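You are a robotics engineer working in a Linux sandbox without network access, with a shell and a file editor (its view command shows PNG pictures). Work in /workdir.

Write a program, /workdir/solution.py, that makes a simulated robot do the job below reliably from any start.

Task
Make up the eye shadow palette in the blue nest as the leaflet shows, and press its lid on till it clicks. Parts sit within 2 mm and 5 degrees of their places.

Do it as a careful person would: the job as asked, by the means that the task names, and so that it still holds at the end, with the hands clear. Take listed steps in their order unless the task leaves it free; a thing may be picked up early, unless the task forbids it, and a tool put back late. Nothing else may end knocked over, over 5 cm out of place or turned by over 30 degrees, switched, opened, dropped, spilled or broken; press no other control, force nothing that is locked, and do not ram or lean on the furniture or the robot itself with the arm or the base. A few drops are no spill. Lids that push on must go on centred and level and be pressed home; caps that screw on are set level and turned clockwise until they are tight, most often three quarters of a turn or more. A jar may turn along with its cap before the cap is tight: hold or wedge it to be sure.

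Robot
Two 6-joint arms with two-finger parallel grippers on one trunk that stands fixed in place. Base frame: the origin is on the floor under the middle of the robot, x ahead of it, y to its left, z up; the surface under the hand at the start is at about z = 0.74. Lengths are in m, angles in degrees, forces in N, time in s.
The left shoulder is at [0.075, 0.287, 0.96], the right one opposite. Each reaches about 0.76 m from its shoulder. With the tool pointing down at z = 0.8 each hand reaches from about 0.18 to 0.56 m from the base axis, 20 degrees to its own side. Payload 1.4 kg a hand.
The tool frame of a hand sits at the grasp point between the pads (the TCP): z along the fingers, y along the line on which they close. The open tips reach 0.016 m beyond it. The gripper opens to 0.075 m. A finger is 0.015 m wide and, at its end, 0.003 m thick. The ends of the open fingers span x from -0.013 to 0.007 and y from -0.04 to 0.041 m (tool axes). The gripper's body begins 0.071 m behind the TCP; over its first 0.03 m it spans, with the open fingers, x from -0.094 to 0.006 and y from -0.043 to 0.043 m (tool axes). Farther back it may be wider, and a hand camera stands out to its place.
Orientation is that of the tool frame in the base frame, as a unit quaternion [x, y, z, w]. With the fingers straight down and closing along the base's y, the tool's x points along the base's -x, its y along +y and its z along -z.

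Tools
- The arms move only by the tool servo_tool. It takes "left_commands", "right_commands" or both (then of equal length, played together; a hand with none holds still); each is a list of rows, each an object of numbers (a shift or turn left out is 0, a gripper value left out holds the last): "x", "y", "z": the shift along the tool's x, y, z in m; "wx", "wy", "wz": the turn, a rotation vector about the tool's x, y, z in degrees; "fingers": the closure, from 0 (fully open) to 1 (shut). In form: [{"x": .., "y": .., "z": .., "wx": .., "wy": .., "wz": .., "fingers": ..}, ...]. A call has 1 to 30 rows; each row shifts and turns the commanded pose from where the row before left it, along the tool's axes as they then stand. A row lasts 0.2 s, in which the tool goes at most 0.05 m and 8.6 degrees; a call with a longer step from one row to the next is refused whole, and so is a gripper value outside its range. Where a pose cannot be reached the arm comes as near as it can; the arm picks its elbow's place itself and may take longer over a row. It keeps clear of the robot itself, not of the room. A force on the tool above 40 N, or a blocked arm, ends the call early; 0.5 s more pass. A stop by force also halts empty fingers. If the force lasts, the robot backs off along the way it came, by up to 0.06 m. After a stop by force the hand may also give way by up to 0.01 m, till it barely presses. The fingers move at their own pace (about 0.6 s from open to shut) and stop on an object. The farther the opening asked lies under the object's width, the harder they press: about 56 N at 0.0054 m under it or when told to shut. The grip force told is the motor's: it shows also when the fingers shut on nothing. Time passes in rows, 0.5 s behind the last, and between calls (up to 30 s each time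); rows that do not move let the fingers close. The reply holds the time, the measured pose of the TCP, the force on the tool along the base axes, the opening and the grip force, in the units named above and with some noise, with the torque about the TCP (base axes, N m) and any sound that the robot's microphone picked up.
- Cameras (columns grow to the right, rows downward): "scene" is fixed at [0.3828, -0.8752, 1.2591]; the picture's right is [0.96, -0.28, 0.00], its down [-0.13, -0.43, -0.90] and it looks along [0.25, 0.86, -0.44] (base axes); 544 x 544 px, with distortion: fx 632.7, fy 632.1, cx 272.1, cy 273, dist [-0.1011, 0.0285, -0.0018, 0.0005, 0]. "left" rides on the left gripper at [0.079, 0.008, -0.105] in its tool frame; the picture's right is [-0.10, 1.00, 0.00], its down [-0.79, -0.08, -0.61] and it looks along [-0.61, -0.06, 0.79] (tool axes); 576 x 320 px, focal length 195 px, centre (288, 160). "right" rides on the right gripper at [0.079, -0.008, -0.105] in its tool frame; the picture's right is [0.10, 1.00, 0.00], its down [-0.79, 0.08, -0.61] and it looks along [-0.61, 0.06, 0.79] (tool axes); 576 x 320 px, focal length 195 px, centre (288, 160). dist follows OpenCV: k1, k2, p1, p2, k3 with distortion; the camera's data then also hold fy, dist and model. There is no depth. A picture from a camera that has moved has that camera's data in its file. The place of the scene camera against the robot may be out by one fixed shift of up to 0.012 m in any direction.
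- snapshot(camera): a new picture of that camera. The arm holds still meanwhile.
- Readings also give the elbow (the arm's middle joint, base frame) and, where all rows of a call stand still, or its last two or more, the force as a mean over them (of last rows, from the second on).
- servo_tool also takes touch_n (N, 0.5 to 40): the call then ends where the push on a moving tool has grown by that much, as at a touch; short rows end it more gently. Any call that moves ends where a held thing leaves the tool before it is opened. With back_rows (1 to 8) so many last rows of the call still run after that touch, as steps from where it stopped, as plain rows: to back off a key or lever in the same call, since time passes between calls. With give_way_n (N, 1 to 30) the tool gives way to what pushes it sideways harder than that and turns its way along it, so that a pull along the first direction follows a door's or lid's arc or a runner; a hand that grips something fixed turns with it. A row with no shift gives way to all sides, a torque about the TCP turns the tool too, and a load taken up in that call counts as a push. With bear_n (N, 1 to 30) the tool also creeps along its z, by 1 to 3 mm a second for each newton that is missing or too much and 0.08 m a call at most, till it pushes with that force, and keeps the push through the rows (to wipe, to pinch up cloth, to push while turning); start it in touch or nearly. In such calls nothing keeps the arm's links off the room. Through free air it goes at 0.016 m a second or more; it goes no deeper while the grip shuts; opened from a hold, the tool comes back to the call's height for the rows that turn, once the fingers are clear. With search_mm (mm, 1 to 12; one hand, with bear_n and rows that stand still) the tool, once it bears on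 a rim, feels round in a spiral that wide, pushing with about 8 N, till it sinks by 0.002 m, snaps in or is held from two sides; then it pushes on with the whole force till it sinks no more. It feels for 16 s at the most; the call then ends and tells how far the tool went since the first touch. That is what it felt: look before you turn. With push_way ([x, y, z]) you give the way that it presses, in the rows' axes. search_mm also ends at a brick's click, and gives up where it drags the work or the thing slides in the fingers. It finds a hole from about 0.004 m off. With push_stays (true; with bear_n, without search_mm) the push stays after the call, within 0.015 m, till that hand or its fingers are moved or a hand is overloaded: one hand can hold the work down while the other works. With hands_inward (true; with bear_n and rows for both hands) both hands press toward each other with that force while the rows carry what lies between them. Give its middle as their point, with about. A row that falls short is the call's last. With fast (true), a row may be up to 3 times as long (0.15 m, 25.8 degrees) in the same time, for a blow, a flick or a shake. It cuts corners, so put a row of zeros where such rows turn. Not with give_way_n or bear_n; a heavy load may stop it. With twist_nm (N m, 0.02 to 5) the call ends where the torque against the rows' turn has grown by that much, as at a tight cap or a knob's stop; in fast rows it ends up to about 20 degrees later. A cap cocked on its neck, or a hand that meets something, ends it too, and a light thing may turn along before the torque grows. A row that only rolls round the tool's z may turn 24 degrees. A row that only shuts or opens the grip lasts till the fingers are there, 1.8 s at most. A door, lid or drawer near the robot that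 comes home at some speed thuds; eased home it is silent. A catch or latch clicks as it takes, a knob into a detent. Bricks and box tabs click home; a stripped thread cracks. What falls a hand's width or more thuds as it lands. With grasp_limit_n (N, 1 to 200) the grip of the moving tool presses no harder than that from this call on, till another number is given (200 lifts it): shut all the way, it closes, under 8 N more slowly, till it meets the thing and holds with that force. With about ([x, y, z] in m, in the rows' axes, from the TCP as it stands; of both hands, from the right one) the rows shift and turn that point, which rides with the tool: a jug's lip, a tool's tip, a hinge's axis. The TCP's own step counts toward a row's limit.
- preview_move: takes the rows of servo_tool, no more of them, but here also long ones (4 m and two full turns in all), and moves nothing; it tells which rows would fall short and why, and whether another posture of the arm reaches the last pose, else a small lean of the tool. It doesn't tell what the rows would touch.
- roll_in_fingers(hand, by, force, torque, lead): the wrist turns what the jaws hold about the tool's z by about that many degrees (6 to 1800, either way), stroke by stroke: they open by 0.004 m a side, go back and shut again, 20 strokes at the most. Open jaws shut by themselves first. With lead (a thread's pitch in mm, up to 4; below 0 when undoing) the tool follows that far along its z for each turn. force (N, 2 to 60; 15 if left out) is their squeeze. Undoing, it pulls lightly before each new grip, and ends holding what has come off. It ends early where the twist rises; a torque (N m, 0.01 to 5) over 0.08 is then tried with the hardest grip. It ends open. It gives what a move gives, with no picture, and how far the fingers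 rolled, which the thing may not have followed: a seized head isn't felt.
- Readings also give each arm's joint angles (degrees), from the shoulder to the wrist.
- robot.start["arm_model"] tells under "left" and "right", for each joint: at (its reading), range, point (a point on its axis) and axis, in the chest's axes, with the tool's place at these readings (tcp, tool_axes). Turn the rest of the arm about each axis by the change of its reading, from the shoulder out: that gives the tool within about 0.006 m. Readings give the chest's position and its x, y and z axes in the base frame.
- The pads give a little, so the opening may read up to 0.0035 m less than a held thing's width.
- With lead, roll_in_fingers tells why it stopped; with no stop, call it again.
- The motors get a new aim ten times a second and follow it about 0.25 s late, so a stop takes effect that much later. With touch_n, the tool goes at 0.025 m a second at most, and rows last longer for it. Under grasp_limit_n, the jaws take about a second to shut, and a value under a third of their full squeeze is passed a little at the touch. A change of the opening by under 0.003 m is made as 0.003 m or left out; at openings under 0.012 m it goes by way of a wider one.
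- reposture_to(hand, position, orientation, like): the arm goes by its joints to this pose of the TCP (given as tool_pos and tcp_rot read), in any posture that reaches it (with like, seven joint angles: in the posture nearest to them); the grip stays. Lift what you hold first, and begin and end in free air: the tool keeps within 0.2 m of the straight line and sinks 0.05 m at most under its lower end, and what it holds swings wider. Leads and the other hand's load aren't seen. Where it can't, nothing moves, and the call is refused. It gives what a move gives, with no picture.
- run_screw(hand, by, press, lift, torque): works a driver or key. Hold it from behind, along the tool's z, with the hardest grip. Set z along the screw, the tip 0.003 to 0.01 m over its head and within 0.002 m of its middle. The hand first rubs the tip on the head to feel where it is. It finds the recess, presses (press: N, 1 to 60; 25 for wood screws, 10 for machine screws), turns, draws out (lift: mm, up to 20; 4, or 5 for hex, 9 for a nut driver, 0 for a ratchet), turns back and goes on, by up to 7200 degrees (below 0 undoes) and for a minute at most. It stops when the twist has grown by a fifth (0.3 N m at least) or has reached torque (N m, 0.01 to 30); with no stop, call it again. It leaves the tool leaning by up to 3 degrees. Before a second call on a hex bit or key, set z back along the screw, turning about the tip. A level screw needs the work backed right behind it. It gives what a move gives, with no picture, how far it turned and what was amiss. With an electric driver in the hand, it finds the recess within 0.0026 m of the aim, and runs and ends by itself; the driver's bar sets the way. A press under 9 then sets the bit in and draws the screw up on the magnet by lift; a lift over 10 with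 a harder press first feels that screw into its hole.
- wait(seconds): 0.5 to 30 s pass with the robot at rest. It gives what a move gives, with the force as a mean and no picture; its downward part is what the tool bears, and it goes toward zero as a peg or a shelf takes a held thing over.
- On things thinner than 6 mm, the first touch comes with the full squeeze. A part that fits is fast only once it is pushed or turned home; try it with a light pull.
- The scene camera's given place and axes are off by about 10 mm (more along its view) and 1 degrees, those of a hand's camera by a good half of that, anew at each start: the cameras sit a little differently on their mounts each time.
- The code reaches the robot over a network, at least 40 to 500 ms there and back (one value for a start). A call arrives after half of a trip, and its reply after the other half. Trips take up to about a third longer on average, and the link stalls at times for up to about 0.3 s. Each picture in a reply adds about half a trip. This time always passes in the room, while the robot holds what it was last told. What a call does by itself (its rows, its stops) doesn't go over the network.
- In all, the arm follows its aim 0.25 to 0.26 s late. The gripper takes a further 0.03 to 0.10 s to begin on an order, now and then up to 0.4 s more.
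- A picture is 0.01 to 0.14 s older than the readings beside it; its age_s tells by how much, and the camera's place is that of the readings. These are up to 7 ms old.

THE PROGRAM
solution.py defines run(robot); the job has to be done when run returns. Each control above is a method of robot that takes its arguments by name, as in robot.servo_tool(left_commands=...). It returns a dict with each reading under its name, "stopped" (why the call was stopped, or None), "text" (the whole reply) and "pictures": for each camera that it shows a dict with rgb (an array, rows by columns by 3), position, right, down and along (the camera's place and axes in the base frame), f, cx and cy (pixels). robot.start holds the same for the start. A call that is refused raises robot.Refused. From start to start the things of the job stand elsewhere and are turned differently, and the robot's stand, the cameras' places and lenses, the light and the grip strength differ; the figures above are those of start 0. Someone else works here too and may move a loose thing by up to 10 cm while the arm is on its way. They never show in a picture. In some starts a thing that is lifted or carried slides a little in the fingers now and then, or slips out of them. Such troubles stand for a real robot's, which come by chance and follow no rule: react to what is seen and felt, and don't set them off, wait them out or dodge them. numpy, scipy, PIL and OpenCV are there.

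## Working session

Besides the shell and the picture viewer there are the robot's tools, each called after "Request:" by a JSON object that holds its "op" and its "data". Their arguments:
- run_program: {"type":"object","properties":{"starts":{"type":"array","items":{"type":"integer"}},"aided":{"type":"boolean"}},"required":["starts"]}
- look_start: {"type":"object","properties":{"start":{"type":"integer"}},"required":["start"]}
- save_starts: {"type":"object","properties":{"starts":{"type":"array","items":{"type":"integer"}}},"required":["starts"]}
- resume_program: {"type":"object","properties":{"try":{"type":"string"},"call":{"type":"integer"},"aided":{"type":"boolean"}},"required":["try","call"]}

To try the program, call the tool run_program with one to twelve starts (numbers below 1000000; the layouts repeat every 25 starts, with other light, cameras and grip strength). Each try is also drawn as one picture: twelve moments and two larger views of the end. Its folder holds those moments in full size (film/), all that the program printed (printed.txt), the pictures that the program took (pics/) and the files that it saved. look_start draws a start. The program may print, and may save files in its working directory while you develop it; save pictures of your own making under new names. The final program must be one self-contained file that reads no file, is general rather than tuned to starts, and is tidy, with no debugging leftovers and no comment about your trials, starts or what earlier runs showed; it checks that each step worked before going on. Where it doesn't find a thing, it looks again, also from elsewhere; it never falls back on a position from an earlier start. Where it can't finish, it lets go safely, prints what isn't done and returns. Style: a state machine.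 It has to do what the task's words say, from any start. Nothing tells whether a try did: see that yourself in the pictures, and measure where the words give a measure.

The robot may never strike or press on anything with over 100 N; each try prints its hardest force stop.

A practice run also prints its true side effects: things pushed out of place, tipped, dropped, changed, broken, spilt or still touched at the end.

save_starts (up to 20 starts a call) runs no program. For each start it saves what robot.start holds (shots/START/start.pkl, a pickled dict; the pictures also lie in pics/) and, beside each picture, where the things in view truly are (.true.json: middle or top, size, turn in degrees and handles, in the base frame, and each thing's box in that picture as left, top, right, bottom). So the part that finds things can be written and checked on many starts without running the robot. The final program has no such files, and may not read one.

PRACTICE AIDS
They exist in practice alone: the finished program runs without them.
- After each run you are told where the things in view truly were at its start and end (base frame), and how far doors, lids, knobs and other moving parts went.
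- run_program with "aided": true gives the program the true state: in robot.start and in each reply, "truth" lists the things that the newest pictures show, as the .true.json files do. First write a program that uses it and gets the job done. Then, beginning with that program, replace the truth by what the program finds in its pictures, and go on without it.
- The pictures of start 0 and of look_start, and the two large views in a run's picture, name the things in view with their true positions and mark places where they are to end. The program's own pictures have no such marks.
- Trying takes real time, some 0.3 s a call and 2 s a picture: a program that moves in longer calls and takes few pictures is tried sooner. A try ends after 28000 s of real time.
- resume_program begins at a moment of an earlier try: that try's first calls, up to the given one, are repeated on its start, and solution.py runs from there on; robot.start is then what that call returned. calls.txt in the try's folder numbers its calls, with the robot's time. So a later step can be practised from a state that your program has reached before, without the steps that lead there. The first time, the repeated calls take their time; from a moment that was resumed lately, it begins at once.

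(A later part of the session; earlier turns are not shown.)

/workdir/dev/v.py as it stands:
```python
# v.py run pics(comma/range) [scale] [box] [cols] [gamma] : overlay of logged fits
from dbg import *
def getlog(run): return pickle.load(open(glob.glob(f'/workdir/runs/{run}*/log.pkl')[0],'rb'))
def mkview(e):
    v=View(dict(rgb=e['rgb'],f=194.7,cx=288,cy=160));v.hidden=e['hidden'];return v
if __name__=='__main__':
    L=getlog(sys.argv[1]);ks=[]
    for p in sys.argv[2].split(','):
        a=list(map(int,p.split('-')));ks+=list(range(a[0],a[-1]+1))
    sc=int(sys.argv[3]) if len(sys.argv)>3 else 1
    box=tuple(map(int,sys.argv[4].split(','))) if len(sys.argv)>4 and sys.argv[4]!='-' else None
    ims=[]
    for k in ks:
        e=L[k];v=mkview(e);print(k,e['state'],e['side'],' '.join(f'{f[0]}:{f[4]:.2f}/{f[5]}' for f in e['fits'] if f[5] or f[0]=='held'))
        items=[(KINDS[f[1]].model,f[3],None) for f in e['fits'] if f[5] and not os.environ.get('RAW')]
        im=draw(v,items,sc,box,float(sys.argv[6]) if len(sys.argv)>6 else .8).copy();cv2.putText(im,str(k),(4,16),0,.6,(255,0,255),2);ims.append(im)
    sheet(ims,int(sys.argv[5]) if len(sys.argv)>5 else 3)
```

Request:
{"op": "run_program", "data": {"starts": [50,51,53,54,55,57], "aided": true}}

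```text
start 50: the program ran to its end; ended at 406 s after 225 calls; force stops 0; side effects: none; picture: runs/043_start50/film.png
truly, at the start (base frame, m): palette nest middle [0.453, 0.017, 0.748], turned 25.0 degrees; palette case middle [0.41, 0.376, 0.757], turned -88.0 degrees; palette insert middle [0.498, 0.379, 0.757], turned -88.0 degrees; eye shadow pan middle [0.64, -0.218, 0.756], turned -92.0 degrees; eye shadow pan middle [0.638, -0.286, 0.756], turned -92.0 degrees; eye shadow pan middle [0.636, -0.354, 0.756], turned -92.0 degrees; eye shadow pan middle [0.56, -0.216, 0.756], turned -92.0 degrees; eye shadow pan middle [0.558, -0.284, 0.756], turned -92.0 degrees; eye shadow pan middle [0.556, -0.352, 0.756], turned -92.0 degrees; shadow applicator middle [0.473, -0.281, 0.756], turned -92.0 degrees; palette lid middle [0.586, 0.383, 0.757], turned -88.0 degrees; yellow t-shirt middle [0.31, -0.586, 0.775], its own corners (two of the hem, then the upper outer ends) [[0.305, -0.667, 0.742], [0.287, -0.591, 0.741], [0.408, -0.57, 0.741], [0.237, -0.647, 0.743]], the middle of its top edge [0.362, -0.494, 0.742], 17% lying open; first palette tray middle [0.498, 0.379, 0.75], turned -88.0 degrees; second palette tray middle [0.553, -0.284, 0.746], turned -92.0 degrees
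truly, at the end (base frame, m): palette nest middle [0.453, 0.017, 0.748], turned 25.0 degrees; palette case middle [0.449, 0.024, 0.757], turned -155.0 degrees; palette insert middle [0.449, 0.024, 0.761], turned 25.0 degrees; eye shadow pan middle [0.64, -0.218, 0.756], turned -92.0 degrees; eye shadow pan middle [0.387, 0.002, 0.765], turned 26.0 degrees; eye shadow pan middle [0.636, -0.354, 0.756], turned -92.0 degrees; eye shadow pan middle [0.536, -0.168, 0.756], turned -92.0 degrees; eye shadow pan middle [0.558, -0.284, 0.756], turned -92.0 degrees; eye shadow pan middle [0.556, -0.352, 0.756], turned -92.0 degrees; shadow applicator middle [0.473, -0.281, 0.756], turned -92.0 degrees; palette lid middle [0.586, 0.383, 0.757], turned -88.0 degrees; yellow t-shirt middle [0.31, -0.586, 0.775], its own corners (two of the hem, then the upper outer ends) [[0.305, -0.667, 0.742], [0.287, -0.591, 0.741], [0.408, -0.57, 0.741], [0.237, -0.647, 0.743]], the middle of its top edge [0.362, -0.494, 0.742], 17% lying open; first palette tray middle [0.498, 0.379, 0.75], turned -88.0 degrees; second palette tray middle [0.553, -0.284, 0.746], turned -92.0 degrees
DROPS {'pink': 'travel', 'cream': 'travel', 'lid': 'lower', 'applicator': 'travel'}
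DROP cream travel 26 tip [380.6   4.3 797.1] c97 p39
The cream left the fingers.
DROP pink travel 3 tip [ 526.5 -168.9  793.1] c187 p72
The pink left the fingers.
Stopped: the pink is nowhere to be seen
Not done: pink, gold, brown, purple, green, applicator, lid, pressing the lid on

start 51: the program ran to its end; ended at 489 s after 207 calls; force stops 0; side effects: none; picture: runs/043_start51/film.png
truly, at the start (base frame, m): palette nest middle [0.409, -0.007, 0.748], turned -50.0 degrees; palette case middle [0.467, 0.409, 0.757], turned -106.0 degrees; palette insert middle [0.552, 0.385, 0.757], turned -106.0 degrees; eye shadow pan middle [0.619, -0.257, 0.756], turned -106.0 degrees; eye shadow pan middle [0.6, -0.322, 0.756], turned -106.0 degrees; eye shadow pan middle [0.581, -0.388, 0.756], turned -106.0 degrees; eye shadow pan middle [0.542, -0.235, 0.756], turned -106.0 degrees; eye shadow pan middle [0.523, -0.301, 0.756], turned -106.0 degrees; eye shadow pan middle [0.505, -0.366, 0.756], turned -106.0 degrees; shadow applicator middle [0.441, -0.277, 0.756], turned -106.0 degrees; palette lid middle [0.636, 0.36, 0.757], turned -106.0 degrees; yellow t-shirt middle [0.31, -0.686, 0.775], its own corners (two of the hem, then the upper outer ends) [[0.305, -0.767, 0.742], [0.287, -0.691, 0.741], [0.408, -0.67, 0.741], [0.237, -0.747, 0.743]], the middle of its top edge [0.362, -0.594, 0.742], 17% lying open; gift box middle [0.19, 0.74, 0.885], turned 0.0 degrees; gift box lid middle [0.19, 0.817, 0.977], turned to 110.0 degrees (shut 0.0, open 115.0); small parcel middle [0.4, 0.8, 0.9], turned 0.0 degrees; first palette tray middle [0.552, 0.385, 0.75], turned -106.0 degrees
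truly, at the end (base frame, m): palette nest middle [0.409, -0.007, 0.748], turned -50.0 degrees; palette case middle [0.416, -0.002, 0.757], turned 130.0 degrees; palette insert middle [0.234, -0.259, 0.745], turned 89.0 degrees; eye shadow pan middle [0.619, -0.257, 0.756], turned -106.0 degrees; eye shadow pan middle [0.6, -0.322, 0.756], turned -106.0 degrees; eye shadow pan middle [0.581, -0.388, 0.756], turned -106.0 degrees; eye shadow pan middle [0.542, -0.235, 0.756], turned -106.0 degrees; eye shadow pan middle [0.523, -0.301, 0.756], turned -106.0 degrees; eye shadow pan middle [0.505, -0.366, 0.756], turned -106.0 degrees; shadow applicator middle [0.441, -0.277, 0.756], turned -106.0 degrees; palette lid middle [0.636, 0.36, 0.757], turned -106.0 degrees; second palette tray middle [0.518, -0.299, 0.746], turned -106.0 degrees; first palette tray middle [0.552, 0.385, 0.75], turned -106.0 degrees; yellow t-shirt middle [0.31, -0.686, 0.775], its own corners (two of the hem, then the upper outer ends) [[0.305, -0.767, 0.742], [0.287, -0.691, 0.741], [0.408, -0.67, 0.741], [0.237, -0.747, 0.743]], the middle of its top edge [0.362, -0.594, 0.742], 17% lying open; gift box middle [0.19, 0.74, 0.885], turned 0.0 degrees; small parcel middle [0.4, 0.8, 0.9], turned 0.0 degrees
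truly, parts that move: gift box lid turns from 0 (shut) to 115 (open) degrees: 110 at the start, 110 to 110 on the way, 110 at the end
DROPS {'pink': 'travel', 'purple': 'lower', 'case': 'lower', 'insert': 'lift'}
DROP case lower 3 tip [416.6   1.2 773.3] c36 p14
The case left the fingers.
DROP insert lift 5 tip [555.3 369.6 786.7] c60 p22
The insert left the fingers.
Stopped: too many tries to reach the insert
Not done: insert, cream, pink, gold, brown, purple, green, applicator, lid, pressing the lid on

start 53: the program ran to its end; ended at 846 s after 469 calls; force stops 0; side effects: none; picture: runs/043_start53/film.png
truly, at the start (base frame, m): palette nest middle [0.439, -0.026, 0.748], turned 49.0 degrees; palette case middle [0.413, 0.27, 0.757], turned -70.0 degrees; palette insert middle [0.496, 0.3, 0.757], turned -70.0 degrees; eye shadow pan middle [0.619, -0.268, 0.756], turned -93.0 degrees; eye shadow pan middle [0.616, -0.336, 0.756], turned -93.0 degrees; eye shadow pan middle [0.613, -0.403, 0.756], turned -93.0 degrees; eye shadow pan middle [0.54, -0.264, 0.756], turned -93.0 degrees; eye shadow pan middle [0.536, -0.332, 0.756], turned -93.0 degrees; eye shadow pan middle [0.533, -0.4, 0.756], turned -93.0 degrees; shadow applicator middle [0.451, -0.328, 0.756], turned -93.0 degrees; palette lid middle [0.579, 0.331, 0.757], turned -70.0 degrees; yellow t-shirt middle [0.31, -0.686, 0.775], its own corners (two of the hem, then the upper outer ends) [[0.305, -0.767, 0.742], [0.287, -0.691, 0.741], [0.408, -0.67, 0.741], [0.237, -0.747, 0.743]], the middle of its top edge [0.362, -0.594, 0.742], 17% lying open; first palette tray middle [0.496, 0.3, 0.75], turned -70.0 degrees; second palette tray middle [0.531, -0.332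, 0.746], turned -93.0 degrees
truly, at the end (base frame, m): palette nest middle [0.439, -0.026, 0.748], turned 49.0 degrees; palette case middle [0.434, -0.02, 0.757], turned -131.0 degrees; palette insert middle [0.433, -0.02, 0.761], turned 49.0 degrees; eye shadow pan middle [0.437, -0.005, 0.765], turned -131.0 degrees; eye shadow pan middle [0.386, -0.065, 0.765], turned 49.0 degrees; eye shadow pan middle [0.47, 0.034, 0.765], turned -131.0 degrees; eye shadow pan middle [0.402, -0.044, 0.766], turned -131.0 degrees; eye shadow pan middle [0.453, 0.013, 0.765], turned -131.0 degrees; eye shadow pan middle [0.42, -0.025, 0.765], turned -131.0 degrees; shadow applicator middle [0.446, -0.03, 0.765], turned -130.0 degrees; palette lid middle [0.434, -0.02, 0.767], turned -131.0 degrees; first palette tray middle [0.496, 0.3, 0.75], turned -70.0 degrees; second palette tray middle [0.531, -0.332, 0.746], turned -93.0 degrees; yellow t-shirt middle [0.31, -0.686, 0.775], its own corners (two of the hem, then the upper outer ends) [[0.305, -0.767, 0.742], [0.287, -0.691, 0.741], [0.408, -0.67, 0.741], [0.237, -0.747, 0.743]], the middle of its top edge [0.362, -0.594, 0.742], 17% lying open; gift box middle [0.19, 0.74, 0.885], turned 0.0 degrees; small parcel middle [0.4, 0.8, 0.9], turned 0.0 degrees
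DROPS {'cream': 'travel', 'gold': 'lower', 'insert': 'lower', 'lid': 'travel'}
DROP insert lower 6 tip [412.6 -32.1 773.8] c70 p29
The insert left the fingers.
DROP cream travel 13 tip [ 518.5 -179.2  792.5] c128 p51
The cream left the fingers.
DROP gold lower 6 tip [399.5 -12.9 780.3] c220 p85
The gold left the fingers.
DROP lid travel 1 tip [553.7 328.5 793.6] c428 p164
The lid left the fingers.

start 54: the program ran to its end; ended at 833 s after 465 calls; force stops 0; side effects: none; picture: runs/043_start54/film.png
truly, at the start (base frame, m): palette nest middle [0.384, -0.093, 0.748], turned -175.0 degrees; palette case middle [0.455, 0.262, 0.757], turned -75.0 degrees; palette insert middle [0.54, 0.284, 0.757], turned -75.0 degrees; eye shadow pan middle [0.607, -0.286, 0.756], turned -80.0 degrees; eye shadow pan middle [0.619, -0.353, 0.756], turned -80.0 degrees; eye shadow pan middle [0.631, -0.42, 0.756], turned -80.0 degrees; eye shadow pan middle [0.529, -0.3, 0.756], turned -80.0 degrees; eye shadow pan middle [0.54, -0.367, 0.756], turned -80.0 degrees; eye shadow pan middle [0.552, -0.434, 0.756], turned -80.0 degrees; shadow applicator middle [0.456, -0.381, 0.756], turned -80.0 degrees; palette lid middle [0.625, 0.307, 0.757], turned -75.0 degrees; yellow t-shirt middle [0.31, -0.736, 0.775], its own corners (two of the hem, then the upper outer ends) [[0.305, -0.817, 0.742], [0.287, -0.741, 0.741], [0.408, -0.72, 0.741], [0.237, -0.797, 0.743]], the middle of its top edge [0.362, -0.644, 0.742], 17% lying open; first palette tray middle [0.54, 0.284, 0.75], turned -75.0 degrees; second palette tray middle [0.535, -0.368, 0.746], turned -80.0 degrees
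truly, at the end (base frame, m): palette nest middle [0.384, -0.093, 0.748], turned -175.0 degrees; palette case middle [0.385, -0.101, 0.757], turned 5.0 degrees; palette insert middle [0.384, -0.101, 0.761], turned -175.0 degrees; eye shadow pan middle [0.372, -0.109, 0.765], turned 5.0 degrees; eye shadow pan middle [0.449, -0.102, 0.766], turned 5.0 degrees; eye shadow pan middle [0.32, -0.114, 0.765], turned 6.0 degrees; eye shadow pan middle [0.424, -0.105, 0.765], turned -176.0 degrees; eye shadow pan middle [0.346, -0.111, 0.765], turned -175.0 degrees; eye shadow pan middle [0.398, -0.107, 0.766], turned 5.0 degrees; shadow applicator middle [0.384, -0.086, 0.766], turned 5.0 degrees; palette lid middle [0.385, -0.101, 0.767], turned 5.0 degrees; second palette tray middle [0.535, -0.368, 0.746], turned -80.0 degrees; gift box middle [0.19, 0.69, 0.885], turned 0.0 degrees; first palette tray middle [0.54, 0.284, 0.75], turned -75.0 degrees; small parcel middle [0.4, 0.75, 0.9], turned 0.0 degrees; yellow t-shirt middle [0.31, -0.736, 0.775], its own corners (two of the hem, then the upper outer ends) [[0.305, -0.817, 0.742], [0.287, -0.741, 0.741], [0.408, -0.72, 0.741], [0.237, -0.797, 0.743]], the middle of its top edge [0.362, -0.644, 0.742], 17% lying open
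truly, parts that move: gift box lid turns from 0 (shut) to 115 (open) degrees: 110 at the start, 110 to 110 on the way, 110 at the end
DROPS {'purple': 'lower', 'pink': 'travel', 'insert': 'lower', 'lid': 'travel'}
DROP insert lower 3 tip [ 361.6 -104.   778.1] c71 p28
The insert left the fingers.
DROP pink travel 8 tip [ 486.2 -223.8  795.9] c130 p51
The pink left the fingers.
DROP purple lower 7 tip [ 334.4 -132.7  774.7] c277 p103
The purple left the fingers.
DROP lid travel 4 tip [606.9 270.  793.7] c422 p159
The lid left the fingers.

start 55: the program ran to its end; ended at 524 s after 259 calls; force stops 0; side effects: none; picture: runs/043_start55/film.png
truly, at the start (base frame, m): palette nest middle [0.417, 0.009, 0.748], turned 28.0 degrees; palette case middle [0.431, 0.296, 0.757], turned -93.0 degrees; palette insert middle [0.518, 0.291, 0.757], turned -93.0 degrees; eye shadow pan middle [0.614, -0.319, 0.756], turned -108.0 degrees; eye shadow pan middle [0.594, -0.384, 0.756], turned -108.0 degrees; eye shadow pan middle [0.573, -0.449, 0.756], turned -108.0 degrees; eye shadow pan middle [0.538, -0.295, 0.756], turned -108.0 degrees; eye shadow pan middle [0.517, -0.36, 0.756], turned -108.0 degrees; eye shadow pan middle [0.497, -0.425, 0.756], turned -108.0 degrees; shadow applicator middle [0.436, -0.334, 0.756], turned -108.0 degrees; palette lid middle [0.606, 0.286, 0.757], turned -93.0 degrees; yellow t-shirt middle [0.31, -0.686, 0.775], its own corners (two of the hem, then the upper outer ends) [[0.305, -0.767, 0.742], [0.287, -0.691, 0.741], [0.408, -0.67, 0.741], [0.237, -0.747, 0.743]], the middle of its top edge [0.362, -0.594, 0.742], 17% lying open; first palette tray middle [0.518, 0.291, 0.75], turned -93.0 degrees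; second palette tray middle [0.513, -0.358, 0.746], turned -108.0 degrees
truly, at the end (base frame, m): palette nest middle [0.417, 0.009, 0.748], turned 28.0 degrees; palette case middle [0.414, 0.016, 0.757], turned -152.0 degrees; palette insert middle [0.413, 0.015, 0.761], turned 28.0 degrees; eye shadow pan middle [0.422, 0.027, 0.765], turned 28.0 degrees; eye shadow pan middle [0.353, -0.009, 0.765], turned 28.0 degrees; eye shadow pan middle [0.573, -0.449, 0.756], turned -108.0 degrees; eye shadow pan middle [0.376, 0.003, 0.765], turned -152.0 degrees; eye shadow pan middle [0.508, -0.114, 0.743], turned 135.0 degrees; eye shadow pan middle [0.398, 0.015, 0.765], turned -152.0 degrees; shadow applicator middle [0.437, -0.334, 0.756], turned -108.0 degrees; palette lid middle [0.606, 0.286, 0.757], turned -93.0 degrees; first palette tray middle [0.519, 0.291, 0.75], turned -93.0 degrees; second palette tray middle [0.513, -0.358, 0.746], turned -108.0 degrees; yellow t-shirt middle [0.31, -0.686, 0.775], its own corners (two of the hem, then the upper outer ends) [[0.305, -0.767, 0.742], [0.287, -0.691, 0.741], [0.408, -0.67, 0.741], [0.237, -0.747, 0.743]], the middle of its top edge [0.362, -0.594, 0.742], 17% lying open
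DROPS {'purple': 'travel', 'green': 'travel', 'applicator': 'lower', 'case': 'lower'}
DROP case lower 5 tip [389.   10.4 771.4] c43 p18
The case left the fingers.
DROP purple travel 12 tip [ 523.2 -198.3  794.3] c222 p88
The purple left the fingers.
Stopped: the purple is nowhere to be seen
Not done: purple, green, applicator, lid, pressing the lid on

start 57: the program ran to its end; ended at 689 s after 334 calls; force stops 0; side effects: none; picture: runs/043_start57/film.png
truly, at the start (base frame, m): palette nest middle [0.477, -0.033, 0.748], turned -149.0 degrees; palette case middle [0.438, 0.382, 0.757], turned -103.0 degrees; palette insert middle [0.524, 0.362, 0.757], turned -103.0 degrees; eye shadow pan middle [0.638, -0.249, 0.756], turned -90.0 degrees; eye shadow pan middle [0.638, -0.317, 0.756], turned -90.0 degrees; eye shadow pan middle [0.638, -0.385, 0.756], turned -90.0 degrees; eye shadow pan middle [0.558, -0.249, 0.756], turned -90.0 degrees; eye shadow pan middle [0.558, -0.317, 0.756], turned -90.0 degrees; eye shadow pan middle [0.558, -0.385, 0.756], turned -90.0 degrees; shadow applicator middle [0.473, -0.317, 0.756], turned -90.0 degrees; palette lid middle [0.61, 0.343, 0.757], turned -103.0 degrees; yellow t-shirt middle [0.31, -0.686, 0.775], its own corners (two of the hem, then the upper outer ends) [[0.305, -0.767, 0.742], [0.287, -0.691, 0.741], [0.408, -0.67, 0.741], [0.237, -0.747, 0.743]], the middle of its top edge [0.362, -0.594, 0.742], 17% lying open; first palette tray middle [0.524, 0.362, 0.75], turned -103.0 degrees; second palette tray middle [0.553, -0.317, 0.746], turned -90.0 degrees
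truly, at the end (base frame, m): palette nest middle [0.477, -0.033, 0.748], turned -149.0 degrees; palette case middle [0.482, -0.04, 0.757], turned 31.0 degrees; palette insert middle [0.409, 0.068, 0.745], turned 32.0 degrees; eye shadow pan middle [0.638, -0.249, 0.756], turned -90.0 degrees; eye shadow pan middle [0.638, -0.317, 0.756], turned -90.0 degrees; eye shadow pan middle [0.638, -0.385, 0.756], turned -90.0 degrees; eye shadow pan middle [0.558, -0.249, 0.756], turned -90.0 degrees; eye shadow pan middle [0.558, -0.317, 0.756], turned -90.0 degrees; eye shadow pan middle [0.558, -0.385, 0.756], turned -90.0 degrees; shadow applicator middle [0.473, -0.317, 0.756], turned -90.0 degrees; palette lid middle [0.61, 0.343, 0.757], turned -103.0 degrees; first palette tray middle [0.524, 0.362, 0.75], turned -103.0 degrees; second palette tray middle [0.553, -0.317, 0.746], turned -90.0 degrees; yellow t-shirt middle [0.31, -0.686, 0.775], its own corners (two of the hem, then the upper outer ends) [[0.305, -0.767, 0.742], [0.287, -0.691, 0.741], [0.408, -0.67, 0.741], [0.237, -0.747, 0.743]], the middle of its top edge [0.362, -0.594, 0.742], 17% lying open; gift box middle [0.19, 0.74, 0.885], turned 0.0 degrees; small parcel middle [0.4, 0.8, 0.9], turned 0.0 degrees
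truly, parts that move: gift box lid turns from 0 (shut) to 115 (open) degrees: 110 at the start, 110 to 110 on the way, 110 at the end
DROPS {'purple': 'lift', 'pink': 'travel', 'case': 'lower', 'insert': 'travel'}
DROP case lower 6 tip [489.9 -40.4 771.6] c37 p14
The case left the fingers.
DROP insert travel 7 tip [502.6 291.1 790.1] c65 p23
The insert left the fingers.
The insert left the fingers.
Stopped: too many tries to seat the insert
Not done: insert, cream, pink, gold, brown, purple, green, applicator, lid, pressing the lid on
```

```bash
cd /workdir/dev; tail -8 ../runs/043_start50/dev.txt; tail -8 ../runs/043_start55/dev.txt; RAW=1 python v.py 043_start50 72-77 1 - 2 1.0; cp /tmp/a.png /tmp/b.png; RAW=1 python v.py 043_start55 88-93 1 - 2 1.0
```

```text
[bring pink c185 p72]
DROP pink travel 3 tip [ 526.5 -168.9  793.1] c187 p72
The pink left the fingers.
[search pink c191 p73]
Stopped: the pink is nowhere to be seen
[give_up pink c225 p90]
Not done: pink, gold, brown, purple, green, applicator, lid, pressing the lid on
[finish pink c225 p90]
[bring purple c220 p88]
DROP purple travel 12 tip [ 523.2 -198.3  794.3] c222 p88
The purple left the fingers.
[search purple c226 p89]
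Stopped: the purple is nowhere to be seen
[give_up purple c259 p105]
Not done: purple, green, applicator, lid, pressing the lid on
[finish purple c259 p105]
72 bring pink right held:0.00/0 held:0.19/8 nest:0.85/129 case:1.00/30 insert:0.97/62 cream:1.00/18
73 search pink right nest:0.95/281 case:0.83/39 insert:1.00/171 gold:1.00/18 brown:1.00/10 purple:1.00/18 applicator:0.93/48
74 search pink right gold:1.00/13 purple:1.00/21 green:1.00/13 applicator:0.94/38
75 search pink right nest:0.96/226 case:0.73/26 insert:1.00/129 gold:1.00/21 purple:1.00/18
76 search pink right cream:0.89/20
77 search pink right nest:1.00/214 case:0.86/65 insert:0.90/127 brown:1.00/14
88 bring purple right held:0.00/0 held:0.00/0
89 search purple right nest:0.90/281 case:0.52/39 insert:1.00/141 gold:1.00/24 brown:1.00/32
90 search purple right nest:0.98/85 applicator:0.96/16
91 search purple right nest:0.91/322 case:0.73/58 insert:0.87/128 pink:0.92/16 gold:0.67/22 brown:1.00/29 applicator:1.00/35
92 search purple right green:1.00/13
93 search purple right applicator:0.97/38
```

View /tmp/b.png

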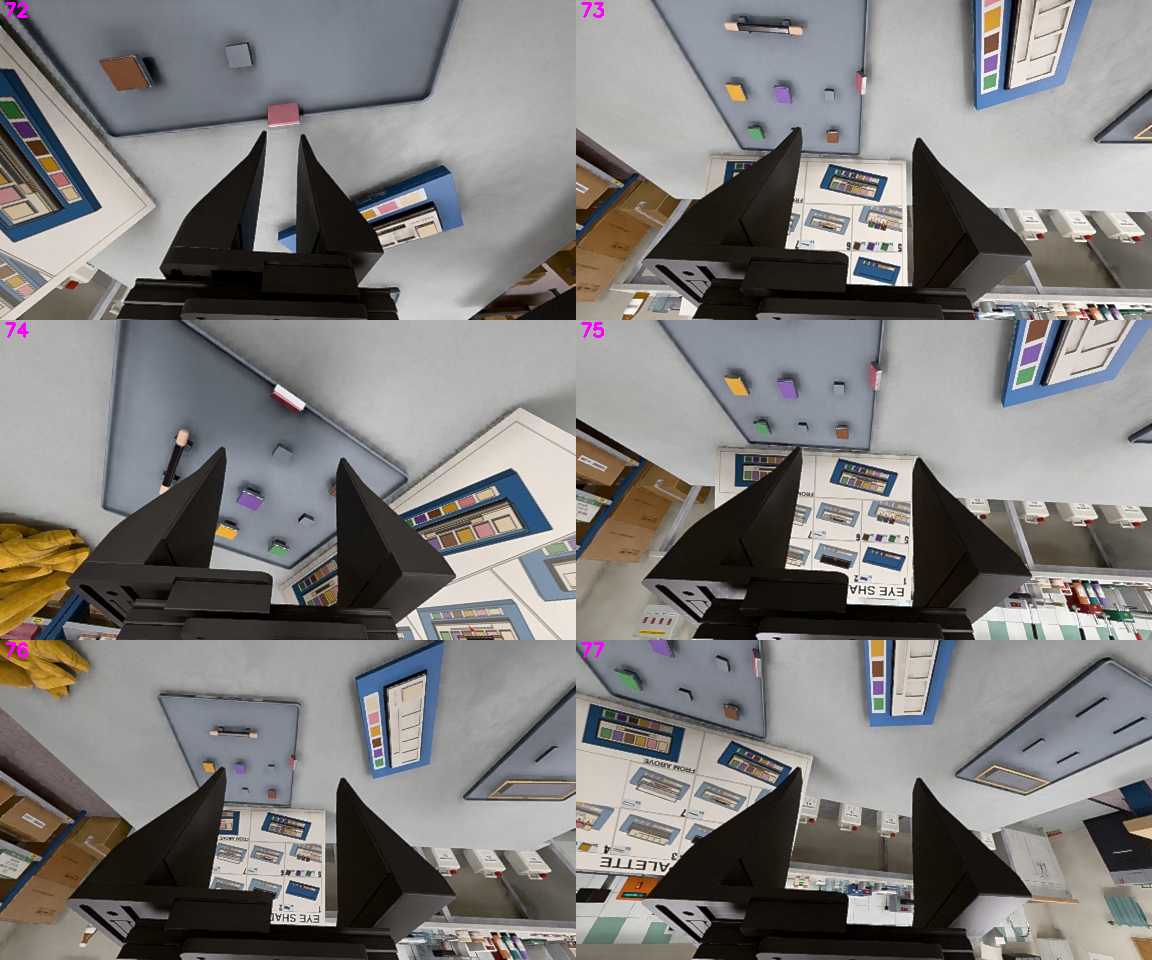

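View /tmp/a.png

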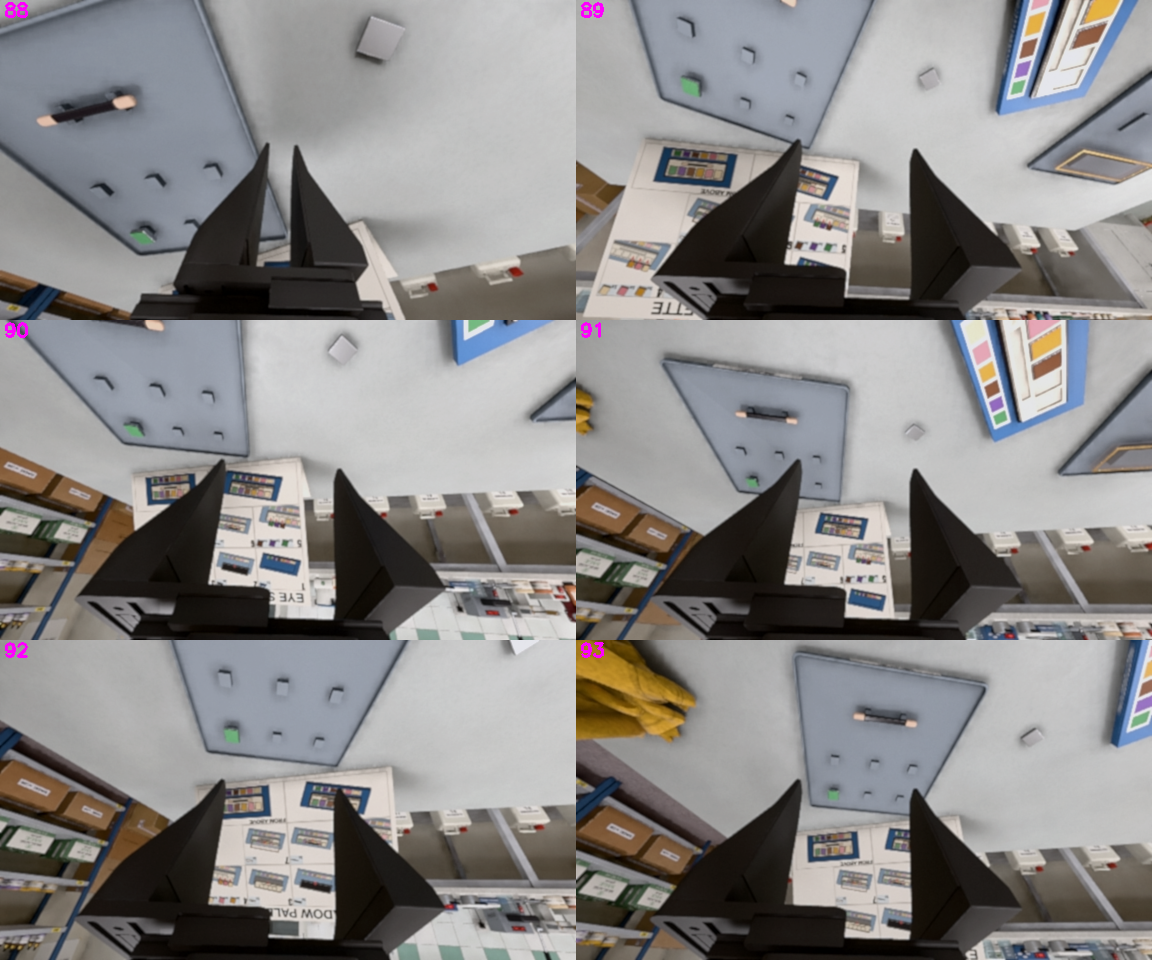

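```bash
cd /workdir/dev; sed -n '/DROP insert/,$p' ../runs/043_start51/dev.txt | cut -c1-110 | head -90; RAW=1 python v.py 043_start51 22,23,26,27,30,34 1 - 2 1.0
```

```text
DROP insert lift 5 tip [555.3 369.6 786.7] c60 p22
The insert left the fingers.
[search insert c65 p23]
  plan left 1 True (180, 8, 0, 14) [427.   -7.8]
[approach insert c67 p24]
  hover [-1.6 -2.1 -7.4] [ 0.   0.5  0.6 -0.6  0.1 -0.1]
  hover [-1.1 -1.1  0. ] [ 0.   0.5  0.7 -0.6  0.  -0.1]
  off [-1.   0.5 -0.8  0.2  0.1 -0.2]
[grasp insert c74 p27]
  width 47.8 29.1
  rise [-0.2  1.2  0.3]
[bring insert c79 p28]
  over  [2.5 2.3 8.9] [-0.   0.7  0.4 -0.4  0.1 -0.1]
  over  [1.4 0.6 1.4] [ 0.   0.4  0.4 -0.5 -0.4 -0.1]
  in hand [ 0.8  0.   0.4  0.1 -0.2  0.4]
  down  [-1.8 -0.4  6.1  0.8  1.9  0. ] 9.1 [0. 0. 0.]
  down  [ 0.4 -0.6  6.1  0.8  1.8  0.1] 9.1 [ 1.2  0.6 -0. ]
  down  [ 0.6 -0.5  5.9  0.7  1.8  0.1] 8.8 [ 1.   0.7 -0.1]
  down  [-0.6  0.9  6.2  1.1  2.  -0.2] 9.5 [ 0.8  0.6 -0.1]
  down  [-0.5  0.2  6.2  1.2  2.   0.1] 9.5 [ 1.1  0.4 -0. ]
  down  [ 0.9  0.3  6.1  1.3  1.9 -0. ] 9.4 [ 1.2  0.3 -0.1]
  down  [-0.2  0.1  6.2  1.   1.9  0.3] 9.3 [ 0.8  0.3 -0.1]
  down  [-0.6  0.2  6.2  0.8  1.9 -0. ] 9.1 [ 0.9  0.2 -0.1]
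  down  [0.9 0.2 6.1 0.6 1.9 0.2] 9.1 [ 1.1  0.1 -0.1]
  down  [-0.5  1.1  6.2  1.1  2.  -0.3] 9.5 [ 0.8  0.4 -0.2]
  down  [-0.2  0.6  6.2  0.9  1.8  0.1] 9.2 [ 0.9  0.  -0.1]
  down  [-0.1 -0.5  6.2  0.8  1.8  0.1] 9.1 [ 0.9 -0.2 -0.2]
  down  [-0.3  0.2  6.3  1.1  1.8  0.2] 9.3 [ 0.9 -0.3 -0.2]
  down  [-0.6  0.7  6.3  1.   2.1  0.2] 9.7 [ 1.  -0.3 -0.2]
  down  [0.4 0.2 6.1 0.8 1.8 0.1] 8.9 [ 1.2 -0.6 -0.3]
  down  [0.1 0.4 6.  1.1 1.7 0.1] 8.9 [ 0.9 -0.6 -0.3]
[put_aside insert c115 p46]
  spot [ 312. -120.] 120
[inspect insert c121 p48]
  lies  case [ 0.6 -0.4 -0.2  0.1  0.2  0.2]
  lies  case [ 0.6 -0.4 -0.2  0.1  0.2  0.2]
  plan right 0 True (180, 0, 0, 14) [430.5 -17.2]
[approach insert c125 p50]
  hover [ 2.3  0.  -1.8] [-0.1  0.3 -0.  -0.1 -0.5 -0.2]
  hover [0.4 0.8 0.2] [-0.1  0.2  0.  -0.1 -0.5 -0.1]
  off [-0.5  0.5  0.3  0.1 -0.3  0. ]
[grasp insert c133 p53]
  width 48.1 29.2
  rise [ 1.1 -0.1 -0.3]
[bring insert c138 p54]
  over  [-8.6 -2.1  2.5] [-0.2  0.2  0.1 -0.2 -0.3 -0. ]
  over  [-0.7 -1.   0. ] [-0.1  0.4 -0.2 -0.   0.  -0.1]
  in hand [ 0.7  0.1 -0.4  0.2  0.5  0.3]
  down  [ 1.  -0.2  5.1 -0.3  7.7  0.2] 16.1 [0. 0. 0.]
  down  [ 0.8 -1.9  5.2  0.1  7.6  0.1] 16.0 [-1.   0.3 -0.1]
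  down  [-0.3  0.1  5.7  0.2  7.6  0.1] 16.6 [-1.2  0.9 -0.1]
  down  [-0.   1.   5.6 -0.1  7.6  0. ] 16.4 [-1.2  0.9 -0.2]
  down  [ 0.1 -0.5  5.6 -0.5  7.6  0. ] 16.6 [-1.3  0.6 -0.1]
  down  [-0.  -0.5  5.6  0.2  7.5  0. ] 16.3 [-1.4  0.7 -0.1]
  down  [-0.8  0.5  5.5 -0.4  7.7  0.1] 16.5 [-1.6  0.8 -0.1]
  down  [-0.3 -0.2  5.4 -0.   7.7  0.1] 16.3 [-1.6  0.7 -0.2]
  down  [-0.3 -1.1  5.7  0.3  7.5  0.1] 16.4 [-1.6  0.9 -0.3]
  down  [0.5 0.3 6.2 0.1 7.4 0.2] 16.7 [-1.4  1.1 -0.3]
  down  [-0.8 -0.3  6.5 -0.3  7.5  0.1] 17.2 [-1.5  1.1 -0.3]
  down  [-0.7 -0.2  6.3 -0.5  7.4  0.1] 17.0 [-1.6  1.2 -0.3]
  down  [-0.1  0.3  6.4  0.6  7.6 -0.2] 17.4 [-1.4  1.2 -0.3]
  down  [ 0.4 -0.5  6.1  0.2  7.5  0. ] 16.7 [-1.9  1.3 -0.3]
  down  [0.1 0.3 6.1 0.2 7.3 0. ] 16.5 [-1.9  1.3 -0.3]
  down  [-0.3 -0.   6.1  0.1  7.3  0. ] 16.5 [-1.9  1.2 -0.3]
[put_aside insert c174 p72]
  spot [ 312. -240.] 90
[inspect insert c180 p74]
  lies  case [ 2.7  0.6  0.1 -0.2  0.6  0.3]
  lies  case [ 1.9  0.5  0.3 -0.   0.5  0.2]
  plan right 0 True (0, 0, 0, 14) [433.  -12.8]
[approach insert c188 p78]
[search insert c190 p79]
[search insert c194 p81]
[search insert c196 p82]
[search insert c198 p83]
[search insert c200 p84]
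[search insert c202 p85]
[search insert c204 p86]
Stopped: too many tries to reach the insert
[give_up insert c206 p87]
Not done: insert, cream, pink, gold, brown, purple, green, applicator, lid, pressing the lid on
[finish insert c206 p87]
22 grasp insert left held:0.26/59 held:0.98/298
23 search insert left insert:1.00/187
26 approach insert left insert:1.00/332
27 grasp insert left held:0.96/290
30 bring insert left held:0.96/294 nest:0.88/246 case:0.13/17
34 bring insert left held:0.97/297 nest:0.86/241 case:0.16/21
```

View /tmp/a.png

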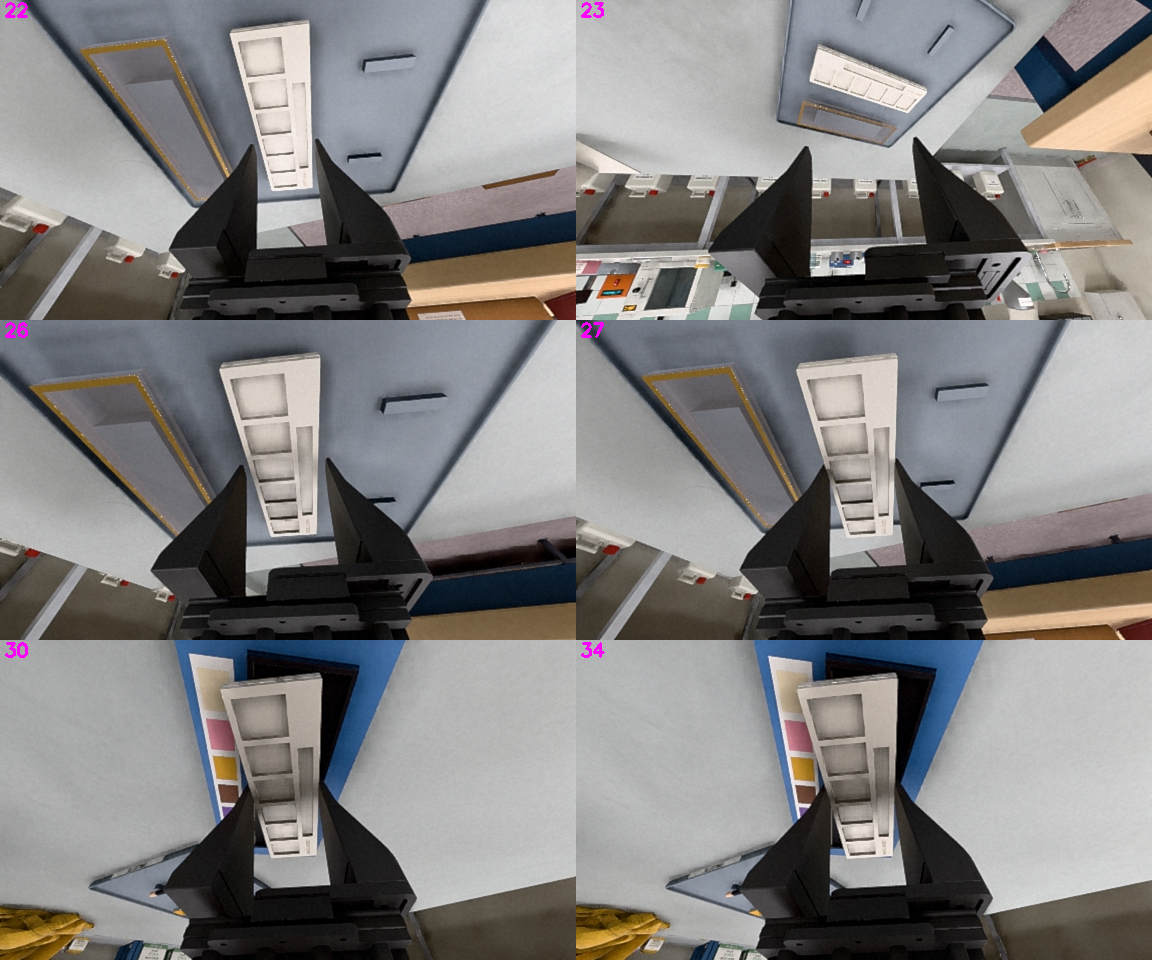

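```bash
cd /workdir/dev; sed -n '/DROP case/,$p' ../runs/043_start57/dev.txt | cut -c1-110 | awk '!/down/ || c++<3' | head -50; for s in 53 54 55; do echo == $s; grep -v "^  " ../runs/043_start$s/dev.txt | tr '\n' ' ' | sed 's/ c[0-9]* p/ p/g' | grep -o "DROP [a-z]* [a-z]* [^D]\{0,330\}" | cut -c1-330; done
```

```text
DROP case lower 6 tip [489.9 -40.4 771.6] c37 p14
The case left the fingers.
[search case c41 p15]
[inspect case c47 p17]
  lies  case [-0.  -0.1 -0.3  0.5 -0.  -0.2]
  lies  case [-0.  -0.1 -0.3  0.5 -0.  -0.2]
  plan left 1 False (180, 0, 0, 14) [344.  60.]
[approach insert c50 p19]
  hover [-0.6 -0.9 -1.8] [-0.   0.   0.4 -0.3 -0.   0. ]
  hover [-0.  -1.  -1.3] [ 0.   0.1  0.4 -0.2 -0.1 -0.1]
  off [-0.3 -0.4 -0.8  0.1  0.1 -0.1]
[grasp insert c58 p22]
  width 47.3 33.0
  rise [-0.  -0.6 -0. ]
[put_aside insert c63 p23]
  spot [344.  60.] 60
DROP insert travel 7 tip [502.6 291.1 790.1] c65 p23
The insert left the fingers.
[search insert c69 p24]
  plan left 1 False (180, 0, 0, 14) [344.  60.]
[approach insert c71 p25]
  hover [-1.9 -0.6 -7.2] [-0.1  0.8  0.  -0.3 -0.1 -0.1]
  hover [-0.5 -0.3 -0.5] [-0.1  0.8  0.2 -0.4 -0.   0.1]
  off [-0.4  0.3  0.3 -0.   0.1 -0.1]
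[grasp insert c78 p28]
  width 47.8 38.7
  rise [ 0.6  0.8 -0.6]
[put_aside insert c83 p29]
  spot [344.  60.] 60
  plan right 1 True (0, 8, 0, 14) [478.  -47.1]
[approach insert c90 p31]
  hover [-2.   2.1 -4.8] [-0.2  0.3  0.5 -0.7 -0.1 -0.1]
  hover [-0.8  0.7 -2.1] [-0.3  0.5  0.3 -0.6 -0.  -0. ]
  off [-0.7  0.7 -0.9 -0.2 -0.3 -0.1]
[grasp insert c98 p34]
  width 48.0 35.3
  rise [-0.3  0.3 -0.1]
[bring insert c103 p35]
   STOP 104 stopped in row 7 (right hand): the held thing left the tool; the commanded pose is now the measure
The insert left the fingers.
[search insert c108 p36]
  plan right 1 True (0, 8, 0, 14) [477.3 -48.1]
[approach insert c110 p37]
  hover [-1.2 -0.  -3.4] [ 0.1  0.2  0.4 -0.5 -0.2 -0.2]
  hover [ 0.7  0.5 -0.4] [ 0.1  0.3  0.2 -0.4 -0.2 -0. ]
  off [ 2.2  0.2  1.2 -0.   0.2 -0. ]
  off [-0.9 -0.3 -1.6  0.1 -0.1 -0.2]
  off [ 0.4  0.1  0.7  0.1 -0.   0.1]
[grasp insert c121 p42]
  width 48.0 38.1
== 53
DROP insert lower 6 tip [412.6 -32.1 773.8] p29 The insert left the fingers. [search insert p30] [inspect insert p32] [approach insert p36] [grasp insert p39] [bring insert p40] [inspect insert p43] [search cream p44] [approach cream p46] [grasp cream p50] [bring cream p51] 
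DROP cream travel 13 tip [ 518.5 -179.2  792.5] p51 The cream left the fingers. [search cream p52] [approach cream p54] [grasp cream p59] [bring cream p60] [inspect cream p64] [approach pink p65] [grasp pink p69] [bring pink p70] [inspect pink p76] [approach gold p77] [grasp gold p82] [grasp gold p83] [bring gold p84] 
DROP gold lower 6 tip [399.5 -12.9 780.3] p85 The gold left the fingers. [search gold p86] [approach gold p88] [grasp gold p91] [grasp gold p92] [put_aside gold p93] [approach gold p95] [grasp gold p100] [bring gold p101] [inspect gold p105] [approach brown p106] [grasp brown p110] [bring brown p111] [inspect brown p117] [approa
DROP lid travel 1 tip [553.7 328.5 793.6] p164 The lid left the fingers. [search lid p165] [approach lid p166] [grasp lid p169] [bring lid p170] [inspect lid p175] [press None p176] [finish None p178] 
== 54
DROP insert lower 3 tip [ 361.6 -104.   778.1] p28 The insert left the fingers. [search insert p29] [inspect insert p31] [search cream p33] [approach cream p35] [grasp cream p39] [bring cream p40] [inspect cream p44] [approach pink p45] [grasp pink p50] [bring pink p51] 
DROP pink travel 8 tip [ 486.2 -223.8  795.9] p51 The pink left the fingers. [search pink p52] [approach pink p53] [grasp pink p58] [bring pink p59] [inspect pink p65] [approach gold p66] [grasp gold p72] [grasp gold p75] [grasp gold p76] [bring gold p77] [inspect gold p81] [approach brown p82] [grasp brown p86] [grasp brown p88
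DROP purple lower 7 tip [ 334.4 -132.7  774.7] p103 The purple left the fingers. [search purple p104] [approach purple p106] [grasp purple p109] [put_aside purple p110] [approach purple p112] [grasp purple p118] [bring purple p119] [inspect purple p123] [approach green p124] [grasp green p130] [bring green p131] [inspect green p
DROP lid travel 4 tip [606.9 270.  793.7] p159 The lid left the fingers. [search lid p160] [approach lid p161] [grasp lid p165] [bring lid p166] [inspect lid p171] [press None p172] [finish None p174] 
== 55
DROP case lower 5 tip [389.   10.4 771.4] p18 The case left the fingers. [search case p19] [inspect case p21] [approach insert p23] [grasp insert p27] [bring insert p28] [inspect insert p31] [approach cream p32] [grasp cream p36] [bring cream p37] [inspect cream p42] [approach pink p43] [grasp pink p48] [bring pink p49] [inspect
DROP purple travel 12 tip [ 523.2 -198.3  794.3] p88 The purple left the fingers. [search purple p89] Stopped: the purple is nowhere to be seen [give_up purple p105] Not done: purple, green, applicator, lid, pressing the lid on [finish purple p105] 
```

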